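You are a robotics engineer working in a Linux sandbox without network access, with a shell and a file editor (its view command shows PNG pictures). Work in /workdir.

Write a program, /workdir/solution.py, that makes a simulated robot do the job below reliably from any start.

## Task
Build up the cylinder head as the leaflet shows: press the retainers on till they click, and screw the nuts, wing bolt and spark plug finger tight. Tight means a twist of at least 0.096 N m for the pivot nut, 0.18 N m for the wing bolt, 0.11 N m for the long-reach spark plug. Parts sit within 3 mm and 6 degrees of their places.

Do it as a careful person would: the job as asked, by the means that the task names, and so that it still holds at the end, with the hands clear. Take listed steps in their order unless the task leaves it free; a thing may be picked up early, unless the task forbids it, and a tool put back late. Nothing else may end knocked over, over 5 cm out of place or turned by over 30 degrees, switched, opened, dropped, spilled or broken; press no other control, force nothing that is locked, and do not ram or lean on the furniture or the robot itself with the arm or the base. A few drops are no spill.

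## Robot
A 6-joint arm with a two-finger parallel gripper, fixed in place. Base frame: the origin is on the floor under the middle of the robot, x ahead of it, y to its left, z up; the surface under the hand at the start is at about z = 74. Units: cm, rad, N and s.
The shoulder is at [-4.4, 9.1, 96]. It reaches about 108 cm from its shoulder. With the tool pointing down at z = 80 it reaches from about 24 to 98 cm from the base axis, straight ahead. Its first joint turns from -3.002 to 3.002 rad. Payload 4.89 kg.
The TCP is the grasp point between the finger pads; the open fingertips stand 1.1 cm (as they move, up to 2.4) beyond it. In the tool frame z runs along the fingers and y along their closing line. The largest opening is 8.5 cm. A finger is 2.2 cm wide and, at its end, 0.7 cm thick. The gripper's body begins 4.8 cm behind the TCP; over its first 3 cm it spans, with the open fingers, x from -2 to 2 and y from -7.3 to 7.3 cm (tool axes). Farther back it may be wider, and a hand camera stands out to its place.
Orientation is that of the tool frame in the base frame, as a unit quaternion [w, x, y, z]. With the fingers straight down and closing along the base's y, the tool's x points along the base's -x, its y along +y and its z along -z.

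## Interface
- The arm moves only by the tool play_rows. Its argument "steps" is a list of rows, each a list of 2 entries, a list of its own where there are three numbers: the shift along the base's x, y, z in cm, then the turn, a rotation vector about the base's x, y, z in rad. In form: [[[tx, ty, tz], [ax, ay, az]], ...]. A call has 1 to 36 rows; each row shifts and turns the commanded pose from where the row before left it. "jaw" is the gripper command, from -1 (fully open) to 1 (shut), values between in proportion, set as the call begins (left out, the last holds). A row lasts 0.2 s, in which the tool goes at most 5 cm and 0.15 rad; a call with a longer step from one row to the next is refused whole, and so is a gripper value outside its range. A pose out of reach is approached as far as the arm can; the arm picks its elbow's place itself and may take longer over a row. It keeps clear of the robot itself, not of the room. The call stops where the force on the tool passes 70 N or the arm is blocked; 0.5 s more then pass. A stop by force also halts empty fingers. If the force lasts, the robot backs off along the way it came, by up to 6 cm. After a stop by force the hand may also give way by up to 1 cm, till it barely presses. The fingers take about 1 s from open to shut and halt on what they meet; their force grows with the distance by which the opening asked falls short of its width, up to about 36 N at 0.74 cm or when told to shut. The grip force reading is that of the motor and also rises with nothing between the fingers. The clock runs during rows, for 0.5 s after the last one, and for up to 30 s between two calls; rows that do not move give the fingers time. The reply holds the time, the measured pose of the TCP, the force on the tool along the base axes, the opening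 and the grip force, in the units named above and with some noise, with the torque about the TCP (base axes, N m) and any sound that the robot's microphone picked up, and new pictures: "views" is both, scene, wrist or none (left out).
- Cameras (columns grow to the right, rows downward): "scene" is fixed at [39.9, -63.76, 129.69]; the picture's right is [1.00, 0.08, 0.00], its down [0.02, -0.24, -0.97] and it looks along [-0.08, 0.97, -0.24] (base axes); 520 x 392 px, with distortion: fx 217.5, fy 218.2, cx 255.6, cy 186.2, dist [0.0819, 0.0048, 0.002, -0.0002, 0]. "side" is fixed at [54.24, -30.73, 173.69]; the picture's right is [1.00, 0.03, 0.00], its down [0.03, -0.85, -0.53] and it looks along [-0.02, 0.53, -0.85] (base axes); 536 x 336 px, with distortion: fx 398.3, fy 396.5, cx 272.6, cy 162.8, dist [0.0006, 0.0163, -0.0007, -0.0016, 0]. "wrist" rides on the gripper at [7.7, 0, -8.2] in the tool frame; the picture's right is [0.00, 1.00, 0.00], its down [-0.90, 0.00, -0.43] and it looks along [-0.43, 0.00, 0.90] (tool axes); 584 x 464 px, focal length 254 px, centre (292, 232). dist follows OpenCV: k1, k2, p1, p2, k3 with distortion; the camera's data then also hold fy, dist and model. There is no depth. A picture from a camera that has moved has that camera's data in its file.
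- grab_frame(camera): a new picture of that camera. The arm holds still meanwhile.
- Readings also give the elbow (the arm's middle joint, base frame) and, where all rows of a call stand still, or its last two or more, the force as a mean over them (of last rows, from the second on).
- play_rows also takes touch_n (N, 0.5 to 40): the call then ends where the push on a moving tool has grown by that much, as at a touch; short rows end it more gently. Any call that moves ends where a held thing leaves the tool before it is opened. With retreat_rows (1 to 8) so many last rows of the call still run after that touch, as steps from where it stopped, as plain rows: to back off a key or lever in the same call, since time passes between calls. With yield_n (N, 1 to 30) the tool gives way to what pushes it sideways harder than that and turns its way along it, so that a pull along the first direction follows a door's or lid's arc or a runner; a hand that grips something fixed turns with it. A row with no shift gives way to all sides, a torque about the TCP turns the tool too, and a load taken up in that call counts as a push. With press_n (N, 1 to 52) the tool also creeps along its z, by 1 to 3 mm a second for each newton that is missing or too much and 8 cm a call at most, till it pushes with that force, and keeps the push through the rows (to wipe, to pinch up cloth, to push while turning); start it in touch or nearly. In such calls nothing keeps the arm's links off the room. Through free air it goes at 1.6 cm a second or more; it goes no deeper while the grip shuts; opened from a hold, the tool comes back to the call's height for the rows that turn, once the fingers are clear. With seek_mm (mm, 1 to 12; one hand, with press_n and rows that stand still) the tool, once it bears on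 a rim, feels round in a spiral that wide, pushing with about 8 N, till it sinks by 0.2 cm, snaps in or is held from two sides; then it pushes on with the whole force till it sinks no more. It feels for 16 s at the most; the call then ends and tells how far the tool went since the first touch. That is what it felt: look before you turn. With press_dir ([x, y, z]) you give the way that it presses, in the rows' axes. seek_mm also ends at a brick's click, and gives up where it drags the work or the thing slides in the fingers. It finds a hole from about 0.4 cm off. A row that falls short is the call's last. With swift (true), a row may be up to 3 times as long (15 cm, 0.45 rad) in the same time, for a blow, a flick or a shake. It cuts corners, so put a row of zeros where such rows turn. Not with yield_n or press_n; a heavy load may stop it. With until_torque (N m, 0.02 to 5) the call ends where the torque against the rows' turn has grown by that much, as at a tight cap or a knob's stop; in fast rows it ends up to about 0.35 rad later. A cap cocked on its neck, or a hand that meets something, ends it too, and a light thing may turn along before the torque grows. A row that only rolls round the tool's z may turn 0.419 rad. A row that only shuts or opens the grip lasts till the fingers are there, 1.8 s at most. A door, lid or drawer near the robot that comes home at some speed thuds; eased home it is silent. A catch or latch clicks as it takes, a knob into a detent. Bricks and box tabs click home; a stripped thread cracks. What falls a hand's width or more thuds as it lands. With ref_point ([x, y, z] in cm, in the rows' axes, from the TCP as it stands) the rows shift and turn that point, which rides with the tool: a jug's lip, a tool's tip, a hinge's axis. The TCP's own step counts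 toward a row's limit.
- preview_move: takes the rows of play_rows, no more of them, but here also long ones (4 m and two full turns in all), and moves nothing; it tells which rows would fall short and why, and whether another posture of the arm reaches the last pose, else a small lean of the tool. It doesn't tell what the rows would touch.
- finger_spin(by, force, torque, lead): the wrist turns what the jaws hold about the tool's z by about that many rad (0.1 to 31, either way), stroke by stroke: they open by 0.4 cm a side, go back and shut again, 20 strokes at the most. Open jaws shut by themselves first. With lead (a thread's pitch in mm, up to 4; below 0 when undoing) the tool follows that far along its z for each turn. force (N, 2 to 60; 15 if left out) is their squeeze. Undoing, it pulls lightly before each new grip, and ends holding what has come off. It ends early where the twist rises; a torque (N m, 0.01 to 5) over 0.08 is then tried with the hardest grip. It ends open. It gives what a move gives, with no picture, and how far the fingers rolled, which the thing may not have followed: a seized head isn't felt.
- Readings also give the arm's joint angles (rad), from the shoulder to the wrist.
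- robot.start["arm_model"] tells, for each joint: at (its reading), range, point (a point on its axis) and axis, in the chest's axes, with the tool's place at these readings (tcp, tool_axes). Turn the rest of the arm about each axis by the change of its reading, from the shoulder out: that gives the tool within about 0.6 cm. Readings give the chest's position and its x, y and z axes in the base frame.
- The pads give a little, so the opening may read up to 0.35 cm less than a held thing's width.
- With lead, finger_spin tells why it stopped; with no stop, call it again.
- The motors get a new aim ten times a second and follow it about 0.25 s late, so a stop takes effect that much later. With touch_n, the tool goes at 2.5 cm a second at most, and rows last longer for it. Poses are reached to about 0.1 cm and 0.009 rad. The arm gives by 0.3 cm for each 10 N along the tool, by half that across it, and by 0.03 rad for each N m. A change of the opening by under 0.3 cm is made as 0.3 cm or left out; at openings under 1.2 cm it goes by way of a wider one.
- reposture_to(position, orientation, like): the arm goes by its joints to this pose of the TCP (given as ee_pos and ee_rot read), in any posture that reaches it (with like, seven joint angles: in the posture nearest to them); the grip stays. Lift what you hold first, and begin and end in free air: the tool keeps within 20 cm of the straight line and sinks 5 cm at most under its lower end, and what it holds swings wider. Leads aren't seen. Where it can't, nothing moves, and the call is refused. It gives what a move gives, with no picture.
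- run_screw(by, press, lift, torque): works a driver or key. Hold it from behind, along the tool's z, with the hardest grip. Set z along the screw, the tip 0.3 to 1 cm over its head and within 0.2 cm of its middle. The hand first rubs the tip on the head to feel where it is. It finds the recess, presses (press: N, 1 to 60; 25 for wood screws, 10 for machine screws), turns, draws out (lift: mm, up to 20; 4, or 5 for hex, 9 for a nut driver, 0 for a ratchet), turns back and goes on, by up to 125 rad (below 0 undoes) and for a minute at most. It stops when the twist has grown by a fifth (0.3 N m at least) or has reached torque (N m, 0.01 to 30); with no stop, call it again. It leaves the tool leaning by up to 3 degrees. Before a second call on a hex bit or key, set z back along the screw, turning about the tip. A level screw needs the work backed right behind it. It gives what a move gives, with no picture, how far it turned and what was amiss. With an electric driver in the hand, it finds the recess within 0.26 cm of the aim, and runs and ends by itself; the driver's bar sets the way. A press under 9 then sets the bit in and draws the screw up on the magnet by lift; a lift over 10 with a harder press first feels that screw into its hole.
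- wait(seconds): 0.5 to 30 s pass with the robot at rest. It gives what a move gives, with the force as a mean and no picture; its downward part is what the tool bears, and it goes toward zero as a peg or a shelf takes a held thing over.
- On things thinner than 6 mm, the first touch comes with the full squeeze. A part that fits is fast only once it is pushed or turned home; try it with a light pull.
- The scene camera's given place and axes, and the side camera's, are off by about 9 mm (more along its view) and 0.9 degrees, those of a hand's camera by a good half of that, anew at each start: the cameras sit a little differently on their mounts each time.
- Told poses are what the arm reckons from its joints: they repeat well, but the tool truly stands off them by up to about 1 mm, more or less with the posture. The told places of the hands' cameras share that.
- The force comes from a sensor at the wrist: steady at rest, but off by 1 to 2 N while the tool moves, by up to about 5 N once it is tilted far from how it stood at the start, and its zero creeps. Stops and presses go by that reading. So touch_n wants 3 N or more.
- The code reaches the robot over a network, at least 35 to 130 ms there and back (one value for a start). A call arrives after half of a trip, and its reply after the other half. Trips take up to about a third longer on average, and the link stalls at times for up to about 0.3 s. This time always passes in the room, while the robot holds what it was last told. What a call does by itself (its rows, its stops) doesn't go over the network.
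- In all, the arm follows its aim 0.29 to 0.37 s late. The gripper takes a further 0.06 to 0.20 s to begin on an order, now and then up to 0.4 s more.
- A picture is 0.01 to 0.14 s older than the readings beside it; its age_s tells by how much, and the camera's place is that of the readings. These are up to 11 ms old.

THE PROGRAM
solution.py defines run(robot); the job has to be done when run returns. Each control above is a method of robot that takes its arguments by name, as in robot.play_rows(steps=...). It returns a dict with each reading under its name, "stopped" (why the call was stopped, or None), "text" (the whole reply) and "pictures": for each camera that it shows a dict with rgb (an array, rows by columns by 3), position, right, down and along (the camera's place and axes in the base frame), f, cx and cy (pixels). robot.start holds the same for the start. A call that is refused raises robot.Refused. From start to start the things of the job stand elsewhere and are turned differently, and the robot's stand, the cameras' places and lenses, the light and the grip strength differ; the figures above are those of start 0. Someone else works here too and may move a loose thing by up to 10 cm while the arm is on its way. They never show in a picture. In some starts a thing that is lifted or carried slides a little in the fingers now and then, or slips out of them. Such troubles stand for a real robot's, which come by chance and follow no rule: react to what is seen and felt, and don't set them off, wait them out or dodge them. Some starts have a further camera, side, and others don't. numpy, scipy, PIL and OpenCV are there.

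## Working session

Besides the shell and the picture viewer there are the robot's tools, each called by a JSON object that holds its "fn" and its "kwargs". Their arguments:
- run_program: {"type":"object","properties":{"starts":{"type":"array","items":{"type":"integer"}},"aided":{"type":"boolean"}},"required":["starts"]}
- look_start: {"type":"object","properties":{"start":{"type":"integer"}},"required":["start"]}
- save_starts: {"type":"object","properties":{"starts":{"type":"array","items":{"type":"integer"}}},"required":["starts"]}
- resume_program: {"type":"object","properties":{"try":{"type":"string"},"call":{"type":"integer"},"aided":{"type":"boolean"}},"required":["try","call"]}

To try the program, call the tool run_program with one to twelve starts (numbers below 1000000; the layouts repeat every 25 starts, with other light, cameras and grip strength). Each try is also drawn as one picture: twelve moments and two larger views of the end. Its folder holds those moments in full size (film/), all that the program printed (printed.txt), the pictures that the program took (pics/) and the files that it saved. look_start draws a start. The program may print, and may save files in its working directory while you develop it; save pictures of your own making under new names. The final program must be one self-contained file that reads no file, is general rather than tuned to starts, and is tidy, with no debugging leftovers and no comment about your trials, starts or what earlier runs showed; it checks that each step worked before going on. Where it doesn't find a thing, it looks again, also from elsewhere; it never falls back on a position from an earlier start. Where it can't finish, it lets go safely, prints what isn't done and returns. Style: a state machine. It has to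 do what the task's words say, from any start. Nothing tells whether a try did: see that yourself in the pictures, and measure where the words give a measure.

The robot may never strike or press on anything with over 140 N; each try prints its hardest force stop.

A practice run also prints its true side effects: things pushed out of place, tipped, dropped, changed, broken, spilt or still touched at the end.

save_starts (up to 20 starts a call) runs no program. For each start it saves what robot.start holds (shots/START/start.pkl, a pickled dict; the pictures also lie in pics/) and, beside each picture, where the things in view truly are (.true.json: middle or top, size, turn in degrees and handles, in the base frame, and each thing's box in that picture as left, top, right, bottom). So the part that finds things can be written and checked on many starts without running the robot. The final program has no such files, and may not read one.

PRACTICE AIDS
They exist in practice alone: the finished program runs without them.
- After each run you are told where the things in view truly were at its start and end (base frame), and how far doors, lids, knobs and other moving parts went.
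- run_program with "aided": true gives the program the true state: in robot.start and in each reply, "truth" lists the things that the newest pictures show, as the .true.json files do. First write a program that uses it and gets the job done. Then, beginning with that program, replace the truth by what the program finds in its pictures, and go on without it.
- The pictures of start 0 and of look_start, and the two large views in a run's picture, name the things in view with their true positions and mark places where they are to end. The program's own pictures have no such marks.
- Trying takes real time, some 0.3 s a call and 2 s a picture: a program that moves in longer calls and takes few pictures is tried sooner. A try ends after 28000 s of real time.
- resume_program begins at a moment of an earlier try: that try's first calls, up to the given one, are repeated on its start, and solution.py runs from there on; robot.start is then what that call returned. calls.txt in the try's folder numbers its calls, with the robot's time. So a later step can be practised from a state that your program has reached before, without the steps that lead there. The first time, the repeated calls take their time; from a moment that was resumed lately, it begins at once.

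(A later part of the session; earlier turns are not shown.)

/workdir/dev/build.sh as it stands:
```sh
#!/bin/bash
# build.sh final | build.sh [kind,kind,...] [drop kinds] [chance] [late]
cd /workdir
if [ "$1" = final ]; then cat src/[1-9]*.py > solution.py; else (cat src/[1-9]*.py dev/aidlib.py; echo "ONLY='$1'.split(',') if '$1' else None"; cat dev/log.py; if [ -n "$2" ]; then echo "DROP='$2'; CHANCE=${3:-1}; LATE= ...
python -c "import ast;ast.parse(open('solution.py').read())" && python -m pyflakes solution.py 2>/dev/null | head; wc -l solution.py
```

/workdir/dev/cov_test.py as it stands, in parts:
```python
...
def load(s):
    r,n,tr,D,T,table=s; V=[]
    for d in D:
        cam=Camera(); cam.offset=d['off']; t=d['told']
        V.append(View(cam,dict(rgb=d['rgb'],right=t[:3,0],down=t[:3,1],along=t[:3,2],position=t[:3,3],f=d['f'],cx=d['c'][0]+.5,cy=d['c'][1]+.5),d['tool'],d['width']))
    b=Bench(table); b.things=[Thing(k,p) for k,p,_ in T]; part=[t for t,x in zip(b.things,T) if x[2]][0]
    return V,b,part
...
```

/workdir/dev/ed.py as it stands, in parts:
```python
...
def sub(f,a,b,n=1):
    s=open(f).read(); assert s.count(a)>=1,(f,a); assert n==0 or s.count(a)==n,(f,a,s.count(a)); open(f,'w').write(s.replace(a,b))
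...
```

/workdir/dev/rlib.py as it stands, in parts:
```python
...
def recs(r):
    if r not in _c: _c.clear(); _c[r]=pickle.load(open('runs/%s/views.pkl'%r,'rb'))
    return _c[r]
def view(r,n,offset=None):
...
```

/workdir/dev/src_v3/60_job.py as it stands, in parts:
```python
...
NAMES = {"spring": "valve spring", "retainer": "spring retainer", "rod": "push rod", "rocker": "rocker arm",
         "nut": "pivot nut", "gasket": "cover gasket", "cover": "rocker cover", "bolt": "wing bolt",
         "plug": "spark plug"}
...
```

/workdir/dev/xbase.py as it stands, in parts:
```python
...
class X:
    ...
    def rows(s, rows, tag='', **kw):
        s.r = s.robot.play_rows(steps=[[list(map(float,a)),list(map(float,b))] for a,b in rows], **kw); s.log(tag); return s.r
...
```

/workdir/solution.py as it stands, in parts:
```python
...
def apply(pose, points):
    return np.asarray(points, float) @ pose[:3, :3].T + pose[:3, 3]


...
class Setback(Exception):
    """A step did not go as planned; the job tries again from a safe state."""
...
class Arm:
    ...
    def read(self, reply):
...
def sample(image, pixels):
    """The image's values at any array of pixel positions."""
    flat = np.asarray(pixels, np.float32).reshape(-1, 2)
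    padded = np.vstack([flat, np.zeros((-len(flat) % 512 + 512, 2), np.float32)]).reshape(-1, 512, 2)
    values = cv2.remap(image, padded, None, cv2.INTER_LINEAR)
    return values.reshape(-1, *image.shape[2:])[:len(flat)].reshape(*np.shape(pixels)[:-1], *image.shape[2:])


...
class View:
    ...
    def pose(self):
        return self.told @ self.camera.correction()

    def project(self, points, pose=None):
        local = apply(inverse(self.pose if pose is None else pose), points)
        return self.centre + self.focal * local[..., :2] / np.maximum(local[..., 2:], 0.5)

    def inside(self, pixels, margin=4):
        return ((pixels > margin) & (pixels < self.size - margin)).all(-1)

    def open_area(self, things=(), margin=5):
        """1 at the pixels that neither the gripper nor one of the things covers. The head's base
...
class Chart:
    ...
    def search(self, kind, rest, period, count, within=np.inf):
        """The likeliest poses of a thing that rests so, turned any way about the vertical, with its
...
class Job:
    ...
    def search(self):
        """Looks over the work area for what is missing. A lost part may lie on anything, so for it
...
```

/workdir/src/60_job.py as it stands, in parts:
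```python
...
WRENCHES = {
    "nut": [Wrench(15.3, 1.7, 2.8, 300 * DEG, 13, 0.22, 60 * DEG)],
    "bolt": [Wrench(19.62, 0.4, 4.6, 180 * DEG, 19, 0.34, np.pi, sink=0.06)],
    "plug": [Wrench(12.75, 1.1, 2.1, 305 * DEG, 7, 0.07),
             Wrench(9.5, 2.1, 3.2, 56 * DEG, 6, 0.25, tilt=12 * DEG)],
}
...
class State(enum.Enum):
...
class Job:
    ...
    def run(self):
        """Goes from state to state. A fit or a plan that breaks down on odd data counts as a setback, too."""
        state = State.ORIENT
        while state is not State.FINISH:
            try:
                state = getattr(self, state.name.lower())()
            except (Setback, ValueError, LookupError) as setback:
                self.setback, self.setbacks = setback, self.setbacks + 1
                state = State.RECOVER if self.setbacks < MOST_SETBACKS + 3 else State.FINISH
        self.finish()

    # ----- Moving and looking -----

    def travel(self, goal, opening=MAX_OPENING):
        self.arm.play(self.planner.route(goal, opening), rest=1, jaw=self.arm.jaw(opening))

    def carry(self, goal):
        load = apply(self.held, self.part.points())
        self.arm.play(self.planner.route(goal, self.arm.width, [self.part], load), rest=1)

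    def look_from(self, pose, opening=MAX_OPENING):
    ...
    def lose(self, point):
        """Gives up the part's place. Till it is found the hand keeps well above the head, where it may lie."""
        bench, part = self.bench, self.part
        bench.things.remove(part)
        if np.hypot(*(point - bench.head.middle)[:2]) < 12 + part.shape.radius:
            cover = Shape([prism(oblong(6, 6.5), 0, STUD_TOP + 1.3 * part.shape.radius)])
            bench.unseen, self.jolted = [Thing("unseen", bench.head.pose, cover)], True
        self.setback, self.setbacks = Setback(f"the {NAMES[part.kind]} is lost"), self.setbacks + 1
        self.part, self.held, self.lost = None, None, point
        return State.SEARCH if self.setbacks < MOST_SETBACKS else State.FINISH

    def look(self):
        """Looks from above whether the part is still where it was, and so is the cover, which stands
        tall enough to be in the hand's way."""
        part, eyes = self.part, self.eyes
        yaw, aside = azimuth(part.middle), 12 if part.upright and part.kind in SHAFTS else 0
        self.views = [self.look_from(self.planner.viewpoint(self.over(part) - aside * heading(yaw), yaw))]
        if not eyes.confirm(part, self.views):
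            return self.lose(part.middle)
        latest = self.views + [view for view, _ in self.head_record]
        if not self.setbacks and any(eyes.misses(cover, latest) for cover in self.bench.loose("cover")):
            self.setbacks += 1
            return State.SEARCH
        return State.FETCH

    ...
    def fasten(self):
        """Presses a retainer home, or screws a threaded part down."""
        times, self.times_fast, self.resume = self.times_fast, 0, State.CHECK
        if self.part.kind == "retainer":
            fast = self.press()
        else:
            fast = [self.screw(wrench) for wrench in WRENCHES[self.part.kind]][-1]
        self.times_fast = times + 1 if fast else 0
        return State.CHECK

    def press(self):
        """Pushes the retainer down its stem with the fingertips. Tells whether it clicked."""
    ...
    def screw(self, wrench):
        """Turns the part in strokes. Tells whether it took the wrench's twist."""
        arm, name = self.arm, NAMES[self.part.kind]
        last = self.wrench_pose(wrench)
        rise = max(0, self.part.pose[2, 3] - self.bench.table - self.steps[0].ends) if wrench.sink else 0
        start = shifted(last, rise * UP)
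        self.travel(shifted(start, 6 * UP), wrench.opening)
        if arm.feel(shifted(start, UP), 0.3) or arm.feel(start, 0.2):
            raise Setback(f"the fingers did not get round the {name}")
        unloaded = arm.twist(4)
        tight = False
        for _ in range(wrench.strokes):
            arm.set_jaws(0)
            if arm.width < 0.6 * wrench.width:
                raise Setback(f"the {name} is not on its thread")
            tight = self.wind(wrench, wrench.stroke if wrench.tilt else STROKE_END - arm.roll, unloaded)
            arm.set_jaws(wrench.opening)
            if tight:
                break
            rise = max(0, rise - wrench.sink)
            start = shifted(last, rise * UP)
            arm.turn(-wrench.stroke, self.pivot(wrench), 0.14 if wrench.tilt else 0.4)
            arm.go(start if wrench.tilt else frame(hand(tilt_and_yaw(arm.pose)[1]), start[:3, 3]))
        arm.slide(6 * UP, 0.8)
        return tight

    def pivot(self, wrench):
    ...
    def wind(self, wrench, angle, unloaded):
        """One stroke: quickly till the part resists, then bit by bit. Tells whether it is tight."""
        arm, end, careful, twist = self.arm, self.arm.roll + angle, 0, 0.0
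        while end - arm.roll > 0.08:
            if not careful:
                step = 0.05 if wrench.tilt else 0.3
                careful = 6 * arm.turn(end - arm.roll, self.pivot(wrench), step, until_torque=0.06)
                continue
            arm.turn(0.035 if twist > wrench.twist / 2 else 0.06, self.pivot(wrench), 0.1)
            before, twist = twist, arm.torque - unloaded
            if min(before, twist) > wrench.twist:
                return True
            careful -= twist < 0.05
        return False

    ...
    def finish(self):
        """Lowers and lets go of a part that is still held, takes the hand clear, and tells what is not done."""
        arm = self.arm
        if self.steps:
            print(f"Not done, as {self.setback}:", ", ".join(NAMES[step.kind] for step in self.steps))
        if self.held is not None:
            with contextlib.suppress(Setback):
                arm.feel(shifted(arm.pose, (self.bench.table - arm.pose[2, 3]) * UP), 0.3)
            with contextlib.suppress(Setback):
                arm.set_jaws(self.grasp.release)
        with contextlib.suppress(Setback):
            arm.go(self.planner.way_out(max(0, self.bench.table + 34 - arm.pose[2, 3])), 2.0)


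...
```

```bash
cd /workdir && python - <<'EOF'
exec(open('dev/ed.py').read())
f='src/60_job.py'
sub(f,"""                self.setback, self.setbacks = setback, self.setbacks + 1
                state""","""                self.report(setback)
                state""")
sub(f,"""    # ----- Moving and looking -----
""","""    def report(self, setback):
        print(f"Setback: {setback}.")
        self.setback, self.setbacks = setback, self.setbacks + 1

    # ----- Moving and looking -----
""")
sub(f,"""        self.setback, self.setbacks = Setback(f"the {NAMES[part.kind]} is lost"), self.setbacks + 1
""","""        self.report(Setback(f"the {NAMES[part.kind]} is not where it was"))
""")
sub(f,"""            self.setbacks += 1
            return State.SEARCH
""","""            self.report(Setback("the rocker cover is not where it was"))
            return State.SEARCH
""")
sub(f,"""            fast = self.press()
        else:
            fast = [self.screw(wrench) for wrench in WRENCHES[self.part.kind]][-1]
        self.times_fast = times + 1 if fast else 0
""","""            fast, proof = self.press(), "clicked home"
        else:
            twist = [self.screw(wrench) for wrench in WRENCHES[self.part.kind]][-1]
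            fast, proof = twist > 0, f"is tight at {twist:.2f} N m"
        if fast:
            print(f"The {NAMES[self.part.kind]} {proof}.")
            self.times_fast = times + 1
""")
sub(f,'''"""Turns the part in strokes. Tells whether it took the wrench's twist."""''','''"""Turns the part in strokes. Gives the twist at which it was tight, else 0."""''')
sub(f,"""        tight = False
        for _ in range(wrench.strokes):""","""        twist = 0.0
        for _ in range(wrench.strokes):""")
sub(f,"            tight = self.wind(","            twist = self.wind(")
sub(f,"            if tight:\n                break","            if twist:\n                break")
sub(f,"        return tight\n","        return twist\n")
sub(f,'''then bit by bit. Tells whether it is tight."""''','''then bit by bit. Gives the twist if it is tight, else 0."""''')
sub(f,"""                return True
            careful -= twist < 0.05
        return False""","""                return min(before, twist)
            careful -= twist < 0.05
        return 0.0""")
sub(f,"""', '.join""" if 0 else """            print(f"Not done, as {self.setback}:", ", ".join(NAMES[step.kind] for step in self.steps))
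""","""            print(f"Not done, as {self.setback}:", ", ".join(NAMES[step.kind] for step in self.steps))
        else:
            print("The cylinder head is built up.")
""")
EOF
dev/build.sh final; python dev/lint.py | tail -1; awk 'length>120' solution.py; diff dev/sol_057.py solution.py
cat > /tmp/leaf.py <<'EOF'
exec(open('dev/rlib.py').read())
r='056_start1223'; R=recs(r)
last=view(r,R[-1]['n']); L=[t for t in last.things if t.kind=='leaflet'][0]
best=[]
for d in R:
    if d['state'] not in('survey','orient','search'): continue
    v=view(r,d['n'],last.camera.offset)
    S=24; xs,ys=np.meshgrid(np.arange(0,42*S)/S,np.arange(0,33*S)/S)
    P=apply(L.pose,np.dstack([32.8-ys,21-xs,0*xs]).reshape(-1,3)); px=v.project(P)
    ok=v.inside(px)&(sample(v.open_area(),px)>0); eye=v.pose[:3,3]; dist=np.linalg.norm(P-eye,axis=1)
    w=ok*(abs((eye-P)@L.pose[:3,2])/dist**3)
    best.append((w.astype(np.float32),sample(v.rgb,px)))
W=np.array([b[0] for b in best]); k=W.argmax(0); out=np.array([b[1] for b in best])[k,np.arange(len(k))].reshape(33*S,42*S,3)
cv2.imwrite('/tmp/a.png',out[...,::-1])
EOF
python /tmp/leaf.py
```

```text
2445 solution.py
[] []
1889c1889
<                 self.setback, self.setbacks = setback, self.setbacks + 1
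---
>                 self.report(setback)
1892a1893,1896
>     def report(self, setback):
>         print(f"Setback: {setback}.")
>         self.setback, self.setbacks = setback, self.setbacks + 1
> 
2127c2131
<         self.setback, self.setbacks = Setback(f"the {NAMES[part.kind]} is lost"), self.setbacks + 1
---
>         self.report(Setback(f"the {NAMES[part.kind]} is not where it was"))
2141c2145
<             self.setbacks += 1
---
>             self.report(Setback("the rocker cover is not where it was"))
2281c2285
<             fast = self.press()
---
>             fast, proof = self.press(), "clicked home"
2283,2284c2287,2291
<             fast = [self.screw(wrench) for wrench in WRENCHES[self.part.kind]][-1]
<         self.times_fast = times + 1 if fast else 0
---
>             twist = [self.screw(wrench) for wrench in WRENCHES[self.part.kind]][-1]
>             fast, proof = twist > 0, f"is tight at {twist:.2f} N m"
>         if fast:
>             print(f"The {NAMES[self.part.kind]} {proof}.")
>             self.times_fast = times + 1
2316c2323
<         """Turns the part in strokes. Tells whether it took the wrench's twist."""
---
>         """Turns the part in strokes. Gives the twist at which it was tight, else 0."""
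2325c2332
<         tight = False
---
>         twist = 0.0
2330c2337
<             tight = self.wind(wrench, wrench.stroke if wrench.tilt else STROKE_END - arm.roll, unloaded)
---
>             twist = self.wind(wrench, wrench.stroke if wrench.tilt else STROKE_END - arm.roll, unloaded)
2332c2339
<             if tight:
---
>             if twist:
2339c2346
<         return tight
---
>         return twist
2345c2352
<         """One stroke: quickly till the part resists, then bit by bit. Tells whether it is tight."""
---
>         """One stroke: quickly till the part resists, then bit by bit. Gives the twist if it is tight, else 0."""
2355c2362
<                 return True
---
>                 return min(before, twist)
2357c2364
<         return False
---
>         return 0.0
2425a2433,2434
>         else:
>             print("The cylinder head is built up.")
```

View /tmp/a.png

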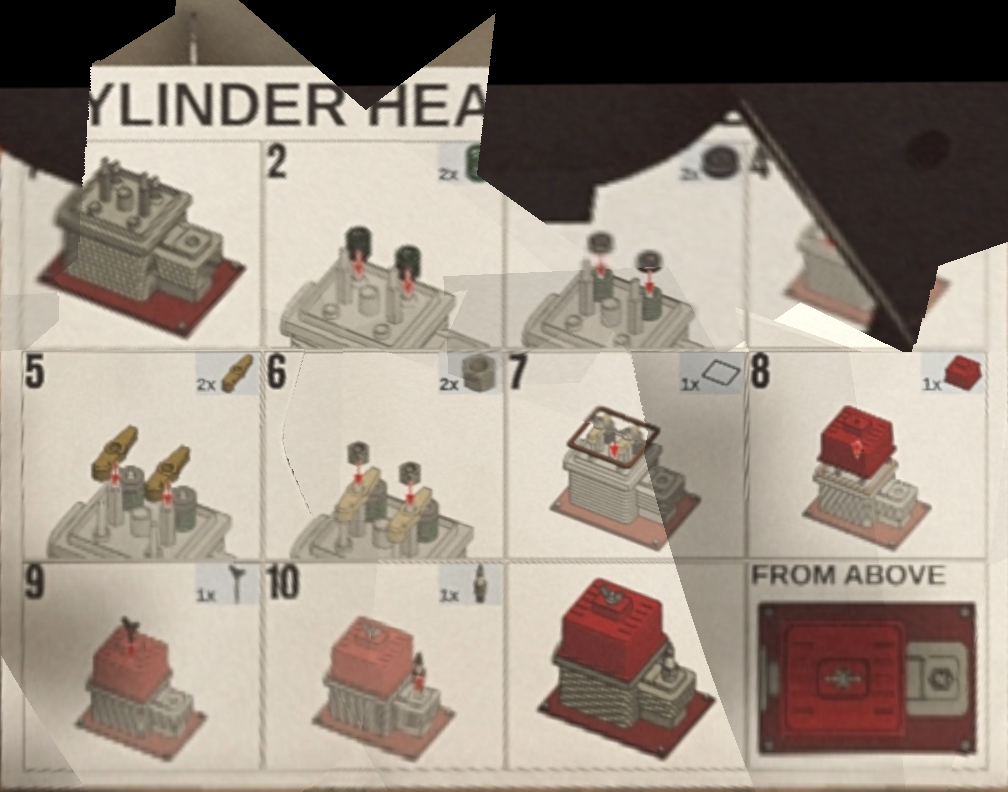

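{"fn": "run_program", "kwargs": {"starts": [2009,2010,2011,2012,2013,2014,2015,2016,2017], "aided": false}}

```text
start 2009: the program ran to its end; ended at 2528 s after 961 calls; force stops 0; side effects: none; picture: runs/058_start2009/film.png
truly, at the start (base frame, cm): green valve spring middle [72.2, 8.2, 75.2], turned -72.0 degrees; push rod middle [69.0, -22.0, 79.2], turned -90.0 degrees; rocker arm middle [46.2, 3.1, 74.7], turned -170.0 degrees; green valve spring middle [64.6, 11.9, 75.2], turned -109.0 degrees; push rod middle [69.0, -26.5, 79.2], turned -90.0 degrees; rocker arm middle [73.8, -10.9, 74.7], turned 82.0 degrees; cork cover gasket middle [54.0, 21.0, 75.5], turned -90.0 degrees; red rocker cover middle [71.3, 24.5, 78.0], turned 70.0 degrees; spring retainer middle [66.2, -47.9, 74.5], turned 147.0 degrees; pivot nut middle [56.5, -36.9, 74.6], turned -108.0 degrees; spring retainer middle [74.7, -17.0, 74.5], turned 22.0 degrees; pivot nut middle [49.2, -25.2, 74.6], turned 28.0 degrees; wing bolt middle [58.2, -27.7, 74.7], turned -3.0 degrees; long-reach spark plug middle [62.3, -30.5, 75.3], turned 87.0 degrees
truly, at the end (base frame, cm): green valve spring middle [63.5, 2.6, 85.2], turned -57.0 degrees; push rod middle [58.5, -2.6, 82.7], turned -75.0 degrees; rocker arm middle [61.0, -2.6, 88.3], turned -90.0 degrees; green valve spring middle [63.6, -2.5, 85.2], turned -50.0 degrees; push rod middle [58.6, 2.7, 82.7], turned -75.0 degrees; rocker arm middle [61.0, 2.6, 88.3], turned -90.0 degrees; cork cover gasket middle [61.0, 0.1, 84.1], turned -90.0 degrees; red rocker cover middle [61.0, 0.0, 88.3], turned -90.0 degrees; spring retainer middle [63.6, 2.6, 86.7], turned 164.0 degrees; pivot nut middle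 [61.0, 2.6, 89.6], turned -23.0 degrees; spring retainer middle [63.6, -2.6, 86.7], turned 21.0 degrees; pivot nut middle [61.0, -2.6, 89.6], turned 91.0 degrees; wing bolt middle [61.0, 0.0, 89.6], turned 29.0 degrees; long-reach spark plug middle [61.0, -9.0, 84.6], turned 134.0 degrees; cylinder head leaflet middle [90.9, -2.0, 87.3], turned -90.0 degrees
The spring retainer clicked home.
The spring retainer clicked home.
Setback: the part slipped out of the fingers.
Setback: the rocker arm is not where it was.
Setback: the part slipped out of the fingers.
Setback: the rocker arm is not where it was.
The pivot nut is tight at 0.43 N m.
The pivot nut is tight at 0.27 N m.
Setback: the part slipped out of the fingers.
Setback: the rocker cover is not where it was.
The wing bolt is tight at 0.35 N m.
The spark plug is tight at 0.53 N m.
The cylinder head is built up.

start 2010: the program ran to its end; ended at 2540 s after 1065 calls; force stops 0; side effects: none; picture: runs/058_start2010/film.png
truly, at the start (base frame, cm): green valve spring middle [44.1, -30.3, 75.2], turned -43.0 degrees; push rod middle [69.0, -27.0, 79.2], turned -90.0 degrees; rocker arm middle [70.0, -21.5, 74.7], turned -71.0 degrees; green valve spring middle [77.9, -39.8, 75.2], turned -163.0 degrees; push rod middle [69.0, -31.5, 79.2], turned -90.0 degrees; rocker arm middle [38.3, -16.8, 74.7], turned -34.0 degrees; cork cover gasket middle [54.0, 16.0, 75.5], turned -90.0 degrees; red rocker cover middle [68.8, 17.4, 78.0], turned 37.0 degrees; spring retainer middle [84.1, -37.0, 74.5], turned -38.0 degrees; pivot nut middle [44.2, -15.5, 74.6], turned 95.0 degrees; spring retainer middle [76.0, -34.7, 74.5], turned 104.0 degrees; pivot nut middle [54.5, -27.2, 74.6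], turned 84.0 degrees; wing bolt middle [59.6, -28.8, 74.7], turned 6.0 degrees; long-reach spark plug middle [51.6, -16.7, 75.0], turned 31.0 degrees; cylinder head leaflet middle [90.9, -7.0, 87.3], turned -90.0 degrees
truly, at the end (base frame, cm): green valve spring middle [63.6, -7.6, 85.2], turned -23.0 degrees; push rod middle [58.6, -7.6, 82.7], turned -76.0 degrees; rocker arm middle [60.9, -7.6, 88.3], turned -93.0 degrees; green valve spring middle [63.5, -2.4, 85.2], turned -119.0 degrees; push rod middle [58.6, -2.4, 82.7], turned -60.0 degrees; rocker arm middle [61.0, -2.4, 88.3], turned -90.0 degrees; cork cover gasket middle [61.0, -5.1, 84.1], turned -90.0 degrees; red rocker cover middle [60.9, -5.0, 88.3], turned -90.0 degrees; spring retainer middle [63.6, -2.4, 86.7], turned -17.0 degrees; pivot nut middle [61.0, -7.6, 89.6], turned 75.0 degrees; spring retainer middle [63.6, -7.6, 86.7], turned 90.0 degrees; pivot nut middle [61.0, -2.4, 89.6], turned 150.0 degrees; wing bolt middle [61.0, -5.0, 89.6], turned 13.0 degrees; long-reach spark plug middle [61.0, -14.0, 84.6], turned -180.0 degrees; cylinder head leaflet middle [90.9, -7.0, 87.3], turned -90.0 degrees
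The spring retainer clicked home.
The spring retainer clicked home.
Setback: the part slipped out of the fingers.
Setback: the rocker arm is not where it was.
Setback: the fingers did not close on the rocker arm.
Setback: the part slipped out of the fingers.
Setback: the rocker arm is not where it was.
The pivot nut is tight at 0.49 N m.
The pivot nut is tight at 0.32 N m.
The wing bolt is tight at 0.35 N m.
The spark plug is tight at 0.51 N m.
The cylinder head is built up.

start 2011: the program ran to its end; ended at 1941 s after 786 calls; force stops 0; side effects: none; picture: runs/058_start2011/film.png
truly, at the start (base frame, cm): green valve spring middle [57.1, -38.2, 75.2], turned -125.0 degrees; push rod middle [69.0, -32.0, 79.2], turned -90.0 degrees; rocker arm middle [81.7, -49.0, 74.7], turned -121.0 degrees; green valve spring middle [35.6, -43.3, 75.2], turned 38.0 degrees; push rod middle [69.0, -36.5, 79.2], turned -90.0 degrees; rocker arm middle [75.3, -17.4, 74.7], turned -60.0 degrees; cork cover gasket middle [54.0, 11.0, 75.5], turned -90.0 degrees; red rocker cover middle [70.0, 5.5, 78.0], turned 60.0 degrees; spring retainer middle [83.2, -37.3, 74.5], turned -128.0 degrees; pivot nut middle [55.1, -27.5, 74.6], turned 1.0 degrees; spring retainer middle [74.4, -30.4, 74.5], turned 41.0 degrees; pivot nut middle [68.0, -24.9, 74.6], turned -72.0 degrees; wing bolt middle [60.6, -59.7, 74.7], turned 151.0 degrees; long-reach spark plug middle [43.8, -27.2, 75.0], turned 24.0 degrees
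truly, at the end (base frame, cm): green valve spring middle [63.6, -12.6, 85.2], turned -110.0 degrees; push rod middle [58.6, -12.6, 82.7], turned -60.0 degrees; rocker arm middle [61.0, -7.4, 88.3], turned -90.0 degrees; green valve spring middle [63.6, -7.4, 85.2], turned 114.0 degrees; push rod middle [58.6, -7.4, 82.7], turned -61.0 degrees; rocker arm middle [61.0, -12.6, 88.3], turned -90.0 degrees; cork cover gasket middle [60.9, -10.0, 84.1], turned 90.0 degrees; red rocker cover middle [60.9, -10.0, 88.3], turned 90.0 degrees; spring retainer middle [63.6, -7.4, 86.7], turned -68.0 degrees; pivot nut middle [61.0, -7.4, 89.6], turned 145.0 degrees; spring retainer middle [63.6, -12.6, 86.7], turned -92.0 degrees; pivot nut middle [61.0, -12.6, 89.6], turned 20.0 degrees; wing bolt middle [61.0, -10.0, 89.6], turned 8.0 degrees; long-reach spark plug middle [61.0, -19.0, 84.6], turned 120.0 degrees; cylinder head leaflet middle [90.9, -12.0, 87.3], turned -90.0 degrees
Setback: the spring retainer is not as it seemed.
Setback: the spring retainer is not where it was.
The spring retainer clicked home.
The spring retainer clicked home.
The pivot nut is tight at 0.24 N m.
The pivot nut is tight at 0.34 N m.
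The wing bolt is tight at 0.38 N m.
The spark plug is tight at 0.39 N m.
The cylinder head is built up.

start 2012: the program ran to its end; ended at 2084 s after 829 calls; force stops 0; side effects: none; picture: runs/058_start2012/film.png
truly, at the start (base frame, cm): green valve spring middle [70.6, 49.1, 75.2], turned 11.0 degrees; push rod middle [75.0, 36.8, 79.2], turned -45.0 degrees; rocker arm middle [82.2, 23.6, 74.7], turned 71.0 degrees; green valve spring middle [46.6, 39.3, 75.2], turned 139.0 degrees; push rod middle [78.1, 33.6, 79.2], turned -45.0 degrees; rocker arm middle [82.0, 12.1, 74.7], turned -3.0 degrees; cork cover gasket middle [34.2, 56.8, 75.5], turned -47.0 degrees; red rocker cover middle [38.4, 72.4, 78.0], turned 146.0 degrees; spring retainer middle [63.6, 53.5, 74.5], turned 115.0 degrees; pivot nut middle [77.5, 39.1, 74.6], turned -28.0 degrees; spring retainer middle [74.9, 5.2, 74.5], turned 16.0 degrees; pivot nut middle [85.5, 4.8, 74.6], turned 139.0 degrees; wing bolt middle [52.1, 24.0, 74.7], turned 90.0 degrees; long-reach spark plug middle [72.1, 23.6, 75.0], turned 14.0 degrees
truly, at the end (base frame, cm): green valve spring middle [53.8, 50.4, 85.2], turned 26.0 degrees; push rod middle [53.8, 43.2, 82.7], turned -30.0 degrees; rocker arm middle [55.6, 44.9, 88.3], turned -45.0 degrees; green valve spring middle [57.4, 46.7, 85.2], turned 124.0 degrees; push rod middle [50.2, 46.8, 82.7], turned -30.0 degrees; rocker arm middle [51.8, 48.5, 88.3], turned -45.0 degrees; cork cover gasket middle [53.7, 46.7, 84.1], turned -45.0 degrees; red rocker cover middle [53.7, 46.7, 88.3], turned 135.0 degrees; spring retainer middle [57.4, 46.7, 86.7], turned -39.0 degrees; spring retainer middle [53.7, 50.3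, 86.7], turned 46.0 degrees; pivot nut middle [51.9, 48.5, 89.6], turned 180.0 degrees; wing bolt middle [53.7, 46.7, 89.6], turned 57.0 degrees; long-reach spark plug middle [60.1, 40.3, 84.6], turned 166.0 degrees; cylinder head leaflet middle [76.3, 66.4, 87.3], turned -45.0 degrees
Setback: the fingers did not close on the spring retainer.
Setback: the spring retainer is not where it was.
The spring retainer clicked home.
The spring retainer clicked home.
The pivot nut is tight at 0.44 N m.
The pivot nut is tight at 0.47 N m.
The wing bolt is tight at 0.35 N m.
The spark plug is tight at 0.32 N m.
The cylinder head is built up.

start 2013: the program ran to its end; ended at 2067 s after 783 calls; force stops 0; side effects: none; picture: runs/058_start2013/film.png
truly, at the start (base frame, cm): green valve spring middle [73.9, 16.1, 75.2], turned 147.0 degrees; push rod middle [82.0, 29.7, 79.2], turned -45.0 degrees; rocker arm middle [61.7, 56.6, 74.7], turned 26.0 degrees; green valve spring middle [53.8, 18.7, 75.2], turned -151.0 degrees; push rod middle [85.2, 26.5, 79.2], turned -45.0 degrees; rocker arm middle [60.2, 12.8, 74.7], turned 12.0 degrees; cork cover gasket middle [41.0, 49.5, 75.5], turned -45.0 degrees; red rocker cover middle [47.2, 28.4, 78.0], turned -99.0 degrees; spring retainer middle [86.2, -0.6, 74.5], turned -100.0 degrees; pivot nut middle [91.6, 27.0, 74.6], turned 146.0 degrees; spring retainer middle [79.0, 5.0, 74.5], turned -25.0 degrees; pivot nut middle [85.7, 10.1, 74.6], turned -144.0 degrees; wing bolt middle [80.1, 39.2, 74.7], turned 1.0 degrees; long-reach spark plug middle [61.2, 22.8, 75.0], turned -172.0 degrees
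truly, at the end (base frame, cm): green valve spring middle [60.8, 43.3, 85.2], turned -156.0 degrees; push rod middle [60.9, 36.1, 82.7], turned -16.0 degrees; rocker arm middle [62.6, 37.8, 88.3], turned -44.0 degrees; green valve spring middle [64.5, 39.7, 85.2], turned -106.0 degrees; push rod middle [57.3, 39.8, 82.7], turned -15.0 degrees; rocker arm middle [58.9, 41.4, 88.3], turned -44.0 degrees; cork cover gasket middle [60.8, 39.6, 84.1], turned 135.0 degrees; red rocker cover middle [60.8, 39.6, 88.3], turned -45.0 degrees; spring retainer middle [60.8, 43.3, 86.7], turned -76.0 degrees; pivot nut middle [62.7, 37.8, 89.6], turned -169.0 degrees; spring retainer middle [64.5, 39.6, 86.7], turned 0.0 degrees; pivot nut middle [59.0, 41.4, 89.6], turned -46.0 degrees; wing bolt middle [60.8, 39.6, 89.6], turned 32.0 degrees; long-reach spark plug middle [67.2, 33.2, 84.6], turned 165.0 degrees; cylinder head leaflet middle [83.3, 59.3, 87.3], turned -45.0 degrees
The spring retainer clicked home.
The spring retainer clicked home.
The pivot nut is tight at 0.42 N m.
The pivot nut is tight at 0.39 N m.
The wing bolt is tight at 0.40 N m.
Setback: the spark plug is not where it was.
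The spark plug is tight at 0.64 N m.
The cylinder head is built up.

start 2014: the program ran to its end; ended at 2632 s after 1099 calls; force stops 0; side effects: none; picture: runs/058_start2014/film.png
truly, at the start (base frame, cm): green valve spring middle [56.4, 27.7, 75.2], turned -66.0 degrees; push rod middle [64.3, 40.3, 79.2], turned -45.0 degrees; rocker arm middle [32.3, 34.7, 74.7], turned -133.0 degrees; green valve spring middle [34.5, 26.5, 75.2], turned 62.0 degrees; push rod middle [67.5, 37.1, 79.2], turned -45.0 degrees; rocker arm middle [79.7, 14.5, 74.7], turned 8.0 degrees; cork cover gasket middle [23.7, 60.2, 75.5], turned -37.0 degrees; red rocker cover middle [30.0, 83.0, 78.0], turned 67.0 degrees; spring retainer middle [65.6, 25.2, 74.5], turned -14.0 degrees; pivot nut middle [59.0, 54.8, 74.6], turned -76.0 degrees; spring retainer middle [44.6, 28.5, 74.5], turned 81.0 degrees; pivot nut middle [75.9, 38.2, 74.6], turned 6.0 degrees; wing bolt middle [47.1, 69.8, 74.7], turned 14.0 degrees; long-reach spark plug middle [78.1, 11.4, 75.0], turned 11.0 degrees
truly, at the end (base frame, cm): green valve spring middle [43.1, 53.9, 85.2], turned -36.0 degrees; push rod middle [43.2, 46.7, 82.7], turned -31.0 degrees; rocker arm middle [45.0, 48.3, 88.3], turned -45.0 degrees; green valve spring middle [46.8, 50.2, 85.2], turned 62.0 degrees; push rod middle [39.6, 50.3, 82.7], turned -30.0 degrees; rocker arm middle [41.2, 52.0, 88.3], turned -44.0 degrees; cork cover gasket middle [43.1, 50.2, 84.1], turned -45.0 degrees; red rocker cover middle [43.1, 50.2, 88.3], turned -45.0 degrees; spring retainer middle [43.1, 53.9, 86.7], turned 16.0 degrees; pivot nut middle [45.0, 48.4, 89.6], turned -105.0 degrees; spring retainer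 middle [46.8, 50.2, 86.7], turned 96.0 degrees; pivot nut middle [41.3, 52.0, 89.6], turned 91.0 degrees; wing bolt middle [43.1, 50.2, 89.6], turned 45.0 degrees; long-reach spark plug middle [49.5, 43.8, 84.6], turned 164.0 degrees; cylinder head leaflet middle [65.7, 69.9, 87.3], turned -45.0 degrees
The spring retainer clicked home.
The spring retainer clicked home.
The pivot nut is tight at 0.37 N m.
The pivot nut is tight at 0.35 N m.
Setback: the part slipped out of the fingers.
Setback: the cover gasket is not where it was.
Setback: the part slipped out of the fingers.
Setback: the cover gasket is not where it was.
Setback: the wing bolt did not go into its place.
Setback: the wing bolt is not where it was.
The wing bolt is tight at 0.34 N m.
The spark plug is tight at 0.40 N m.
The cylinder head is built up.

start 2015: the program ran to its end; ended at 1839 s after 754 calls; force stops 0; side effects: none; picture: runs/058_start2015/film.png
truly, at the start (base frame, cm): green valve spring middle [73.6, -3.2, 75.2], turned 50.0 degrees; push rod middle [69.0, -32.0, 79.2], turned -90.0 degrees; rocker arm middle [50.9, -16.8, 74.7], turned -139.0 degrees; green valve spring middle [42.4, -7.0, 75.2], turned -125.0 degrees; push rod middle [69.0, -36.5, 79.2], turned -90.0 degrees; rocker arm middle [55.1, -43.5, 74.7], turned -43.0 degrees; cork cover gasket middle [54.0, 11.0, 75.5], turned -90.0 degrees; red rocker cover middle [70.4, 9.5, 78.0], turned -146.0 degrees; spring retainer middle [73.4, -11.4, 74.5], turned 62.0 degrees; pivot nut middle [62.8, -50.7, 74.6], turned -153.0 degrees; spring retainer middle [77.0, -48.5, 74.5], turned -159.0 degrees; pivot nut middle [63.3, -25.7, 74.6], turned -125.0 degrees; wing bolt middle [49.4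, -52.5, 74.7], turned 52.0 degrees; long-reach spark plug middle [41.7, -42.1, 75.0], turned 52.0 degrees
truly, at the end (base frame, cm): push rod middle [58.5, -12.6, 82.7], turned -60.0 degrees; rocker arm middle [60.9, -12.6, 88.3], turned -89.0 degrees; green valve spring middle [63.6, -7.3, 85.2], turned -94.0 degrees; push rod middle [58.6, -7.5, 82.7], turned -60.0 degrees; rocker arm middle [61.0, -7.4, 88.3], turned -90.0 degrees; cork cover gasket middle [61.0, -10.0, 84.1], turned -90.0 degrees; red rocker cover middle [61.0, -10.0, 88.3], turned 90.0 degrees; spring retainer middle [63.6, -12.6, 86.7], turned -29.0 degrees; pivot nut middle [61.0, -7.4, 89.6], turned -34.0 degrees; spring retainer middle [63.6, -7.4, 86.7], turned -144.0 degrees; pivot nut middle [61.0, -12.6, 89.6], turned -159.0 degrees; wing bolt middle [61.0, -10.0, 89.6], turned 9.0 degrees; long-reach spark plug middle [61.0, -19.0, 84.6], turned 121.0 degrees; cylinder head leaflet middle [90.9, -12.0, 87.3], turned -90.0 degrees
The spring retainer clicked home.
The spring retainer clicked home.
The pivot nut is tight at 0.34 N m.
The pivot nut is tight at 0.27 N m.
The wing bolt is tight at 0.37 N m.
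The spark plug is tight at 0.27 N m.
The cylinder head is built up.

start 2016: the program ran to its end; ended at 1814 s after 723 calls; force stops 0; side effects: none; picture: runs/058_start2016/film.png
truly, at the start (base frame, cm): green valve spring middle [74.0, 22.4, 75.2], turned 6.0 degrees; push rod middle [71.4, 33.2, 79.2], turned -45.0 degrees; rocker arm middle [72.0, 2.1, 74.7], turned 115.0 degrees; green valve spring middle [64.1, 42.1, 75.2], turned -117.0 degrees; push rod middle [74.6, 30.1, 79.2], turned -45.0 degrees; rocker arm middle [35.4, 39.3, 74.7], turned -101.0 degrees; cork cover gasket middle [30.4, 53.0, 75.5], turned -45.0 degrees; red rocker cover middle [38.0, 71.8, 78.0], turned 4.0 degrees; spring retainer middle [76.3, 36.0, 74.5], turned 64.0 degrees; pivot nut middle [35.7, 22.4, 74.6], turned 2.0 degrees; spring retainer middle [64.4, 19.1, 74.5], turned 47.0 degrees; pivot nut middle [66.0, 32.3, 74.6], turned 87.0 degrees; wing bolt middle [48.9, 29.6, 74.7], turned 20.0 degrees; long-reach spark plug middle [76.1, 7.0, 75.0], turned -46.0 degrees
truly, at the end (base frame, cm): green valve spring middle [50.2, 46.9, 85.2], turned 52.0 degrees; push rod middle [50.3, 39.6, 82.7], turned -30.0 degrees; rocker arm middle [48.3, 45.0, 88.3], turned -45.0 degrees; green valve spring middle [53.9, 43.2, 85.2], turned -116.0 degrees; push rod middle [46.7, 43.2, 82.7], turned -13.0 degrees; rocker arm middle [52.0, 41.3, 88.3], turned -45.0 degrees; cork cover gasket middle [50.2, 43.0, 84.1], turned -45.0 degrees; red rocker cover middle [50.2, 43.1, 88.3], turned -45.0 degrees; spring retainer middle [53.9, 43.1, 86.7], turned 49.0 degrees; pivot nut middle [48.4, 45.0, 89.6], turned 0.0 degrees; spring retainer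 middle [50.2, 46.8, 86.7], turned 63.0 degrees; pivot nut middle [52.0, 41.3, 89.6], turned 120.0 degrees; wing bolt middle [50.2, 43.1, 89.6], turned 55.0 degrees; long-reach spark plug middle [56.6, 36.8, 84.6], turned 166.0 degrees; cylinder head leaflet middle [72.7, 62.8, 87.3], turned -45.0 degrees
The spring retainer clicked home.
The spring retainer clicked home.
The pivot nut is tight at 0.49 N m.
The pivot nut is tight at 0.44 N m.
The wing bolt is tight at 0.35 N m.
The spark plug is tight at 0.43 N m.
The cylinder head is built up.

start 2017: the program ran to its end; ended at 2107 s after 870 calls; force stops 0; side effects: none; picture: runs/058_start2017/film.png
truly, at the start (base frame, cm): green valve spring middle [52.3, 21.5, 75.2], turned 33.0 degrees; push rod middle [71.4, 40.3, 79.2], turned -45.0 degrees; rocker arm middle [46.4, 63.0, 74.7], turned -102.0 degrees; green valve spring middle [59.7, 29.1, 75.2], turned 81.0 degrees; push rod middle [74.6, 37.1, 79.2], turned -45.0 degrees; rocker arm middle [47.7, 26.2, 74.7], turned 132.0 degrees; cork cover gasket middle [30.9, 59.6, 75.5], turned -49.0 degrees; red rocker cover middle [49.0, 75.5, 78.0], turned -56.0 degrees; spring retainer middle [36.8, 18.7, 74.5], turned 16.0 degrees; pivot nut middle [63.4, 52.0, 74.6], turned 177.0 degrees; spring retainer middle [65.9, 36.6, 74.5], turned 68.0 degrees; pivot nut middle [42.7, 40.2, 74.6], turned 16.0 degrees; wing bolt middle [72.1, 21.7, 74.7], turned 70.0 degrees; long-reach spark plug middle [66.1, 40.5, 75.0], turned -131.0 degrees
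truly, at the end (base frame, cm): green valve spring middle [50.2, 53.9, 85.2], turned 78.0 degrees; push rod middle [50.3, 46.6, 82.7], turned -30.0 degrees; rocker arm middle [52.1, 48.3, 88.3], turned -45.0 degrees; green valve spring middle [53.9, 50.3, 85.2], turned 81.0 degrees; push rod middle [46.6, 50.4, 82.7], turned -30.0 degrees; rocker arm middle [48.4, 52.1, 88.3], turned -45.0 degrees; cork cover gasket middle [50.1, 50.2, 84.1], turned -45.0 degrees; red rocker cover middle [50.2, 50.2, 88.3], turned -45.0 degrees; spring retainer middle [50.2, 53.9, 86.7], turned 31.0 degrees; pivot nut middle [48.4, 52.0, 89.6], turned -105.0 degrees; spring retainer middle [53.9, 50.2, 86.7], turned 36.0 degrees; pivot nut middle [52.0, 48.4, 89.6], turned 0.0 degrees; wing bolt middle [50.2, 50.2, 89.6], turned 29.0 degrees; long-reach spark plug middle [56.6, 43.8, 84.6], turned -136.0 degrees; cylinder head leaflet middle [78.8, 57.5, 87.3], turned -47.0 degrees
The spring retainer clicked home.
The spring retainer clicked home.
Setback: the rocker arm is not as it seemed.
Setback: the rocker arm is not where it was.
The pivot nut is tight at 0.28 N m.
The pivot nut is tight at 0.34 N m.
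The wing bolt is tight at 0.37 N m.
The spark plug is tight at 0.36 N m.
The cylinder head is built up.
```

```bash
cd /workdir; cp solution.py dev/sol_058.py; grep -l -i "crack" runs/*/log.txt runs/*/printed.txt 2>/dev/null | head; grep -h -o "heard[^]]*" runs/*/log.txt | sed "s/'.*//" | sort | uniq -c | sort -rn | head -12
python - <<'EOF'
import glob,re,collections,numpy as np
M=collections.defaultdict(list)
for f in glob.glob('runs/0[345]*/log.txt'):
    k=None;m=0
    for l in open(f):
        if l.startswith('=='):
            if k and m: M[k].append(m)
            p=l.split(); k=p[3] if p[1]=='fasten' else None; m=0
        elif k and l.startswith('    #'):
            m=max(m,float(re.search(r'tq(\S+)',l).group(1)))
for k,v in M.items(): print(k,len(v),np.percentile(v,[0,5,50,95,99,100]).round(2))
EOF
ls runs/058_start2012/pics | grep wrist.png | wc -l; ls runs/058_start2012/pics | tail -3; cat runs/058_start2012/pics/060_wrist.json | head -c 600
```

```text
    173 heard: snap
    120 heard: thud
      2 heard: thud, thud, thud
retainer 152 [0.01 0.01 0.02 0.05 0.07 0.09]
nut 178 [0.06 0.34 0.49 0.59 0.61 0.63]
bolt 65 [0.04 0.34 0.4  0.53 0.63 0.64]
plug 69 [0.31 0.32 0.5  0.72 0.78 0.81]
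172
888_wrist.png
890_wrist.json
890_wrist.pngcat: runs/058_start2012/pics/060_wrist.json: No such file or directory
```

```bash
cd /workdir && cat > dev/under.py <<'EOF'
# under.py RUN x y ... : last close pictures of the head before the cover hides it
import sys,glob,json,cv2,numpy as np
a=sys.argv[1:]; rows=[]
for r,x,y in zip(a[::3],a[1::3],a[2::3]):
    P=np.array([float(x),float(y),87.]); out=[]
    for f in sorted(glob.glob('runs/%s/pics/*_wrist.json'%r),key=lambda f:int(f.split('/')[-1].split('_')[0])):
        j=json.load(open(f)); j=j.get('camera',j); d=P-j['position']; l=np.array([j['right'],j['down'],j['along']])@d
        if not(np.linalg.norm(d)<24 and l[2]>15): continue
        u,v=(np.array([j['cx'],j['cy']])+j['f']*l[:2]/l[2]).astype(int); im=cv2.imread(f[:-4]+'png')
        if not(85<u<499 and 85<v<379): continue
        c=im[v-85:v+85,u-85:u+85]; m=c[55:115,55:115].astype(float)
        if np.mean(m[...,2]>1.8*m[...,1])>.3: break
        out.append(c)
    rows.append(np.hstack(out[-4:]))
cv2.imwrite('/tmp/a.png',cv2.resize(np.vstack(rows),None,fx=1.6,fy=1.6,interpolation=cv2.INTER_CUBIC))
EOF
python dev/under.py 058_start2012 53.7 46.7 058_start2015 61 -10
```

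```text
(no output)
```

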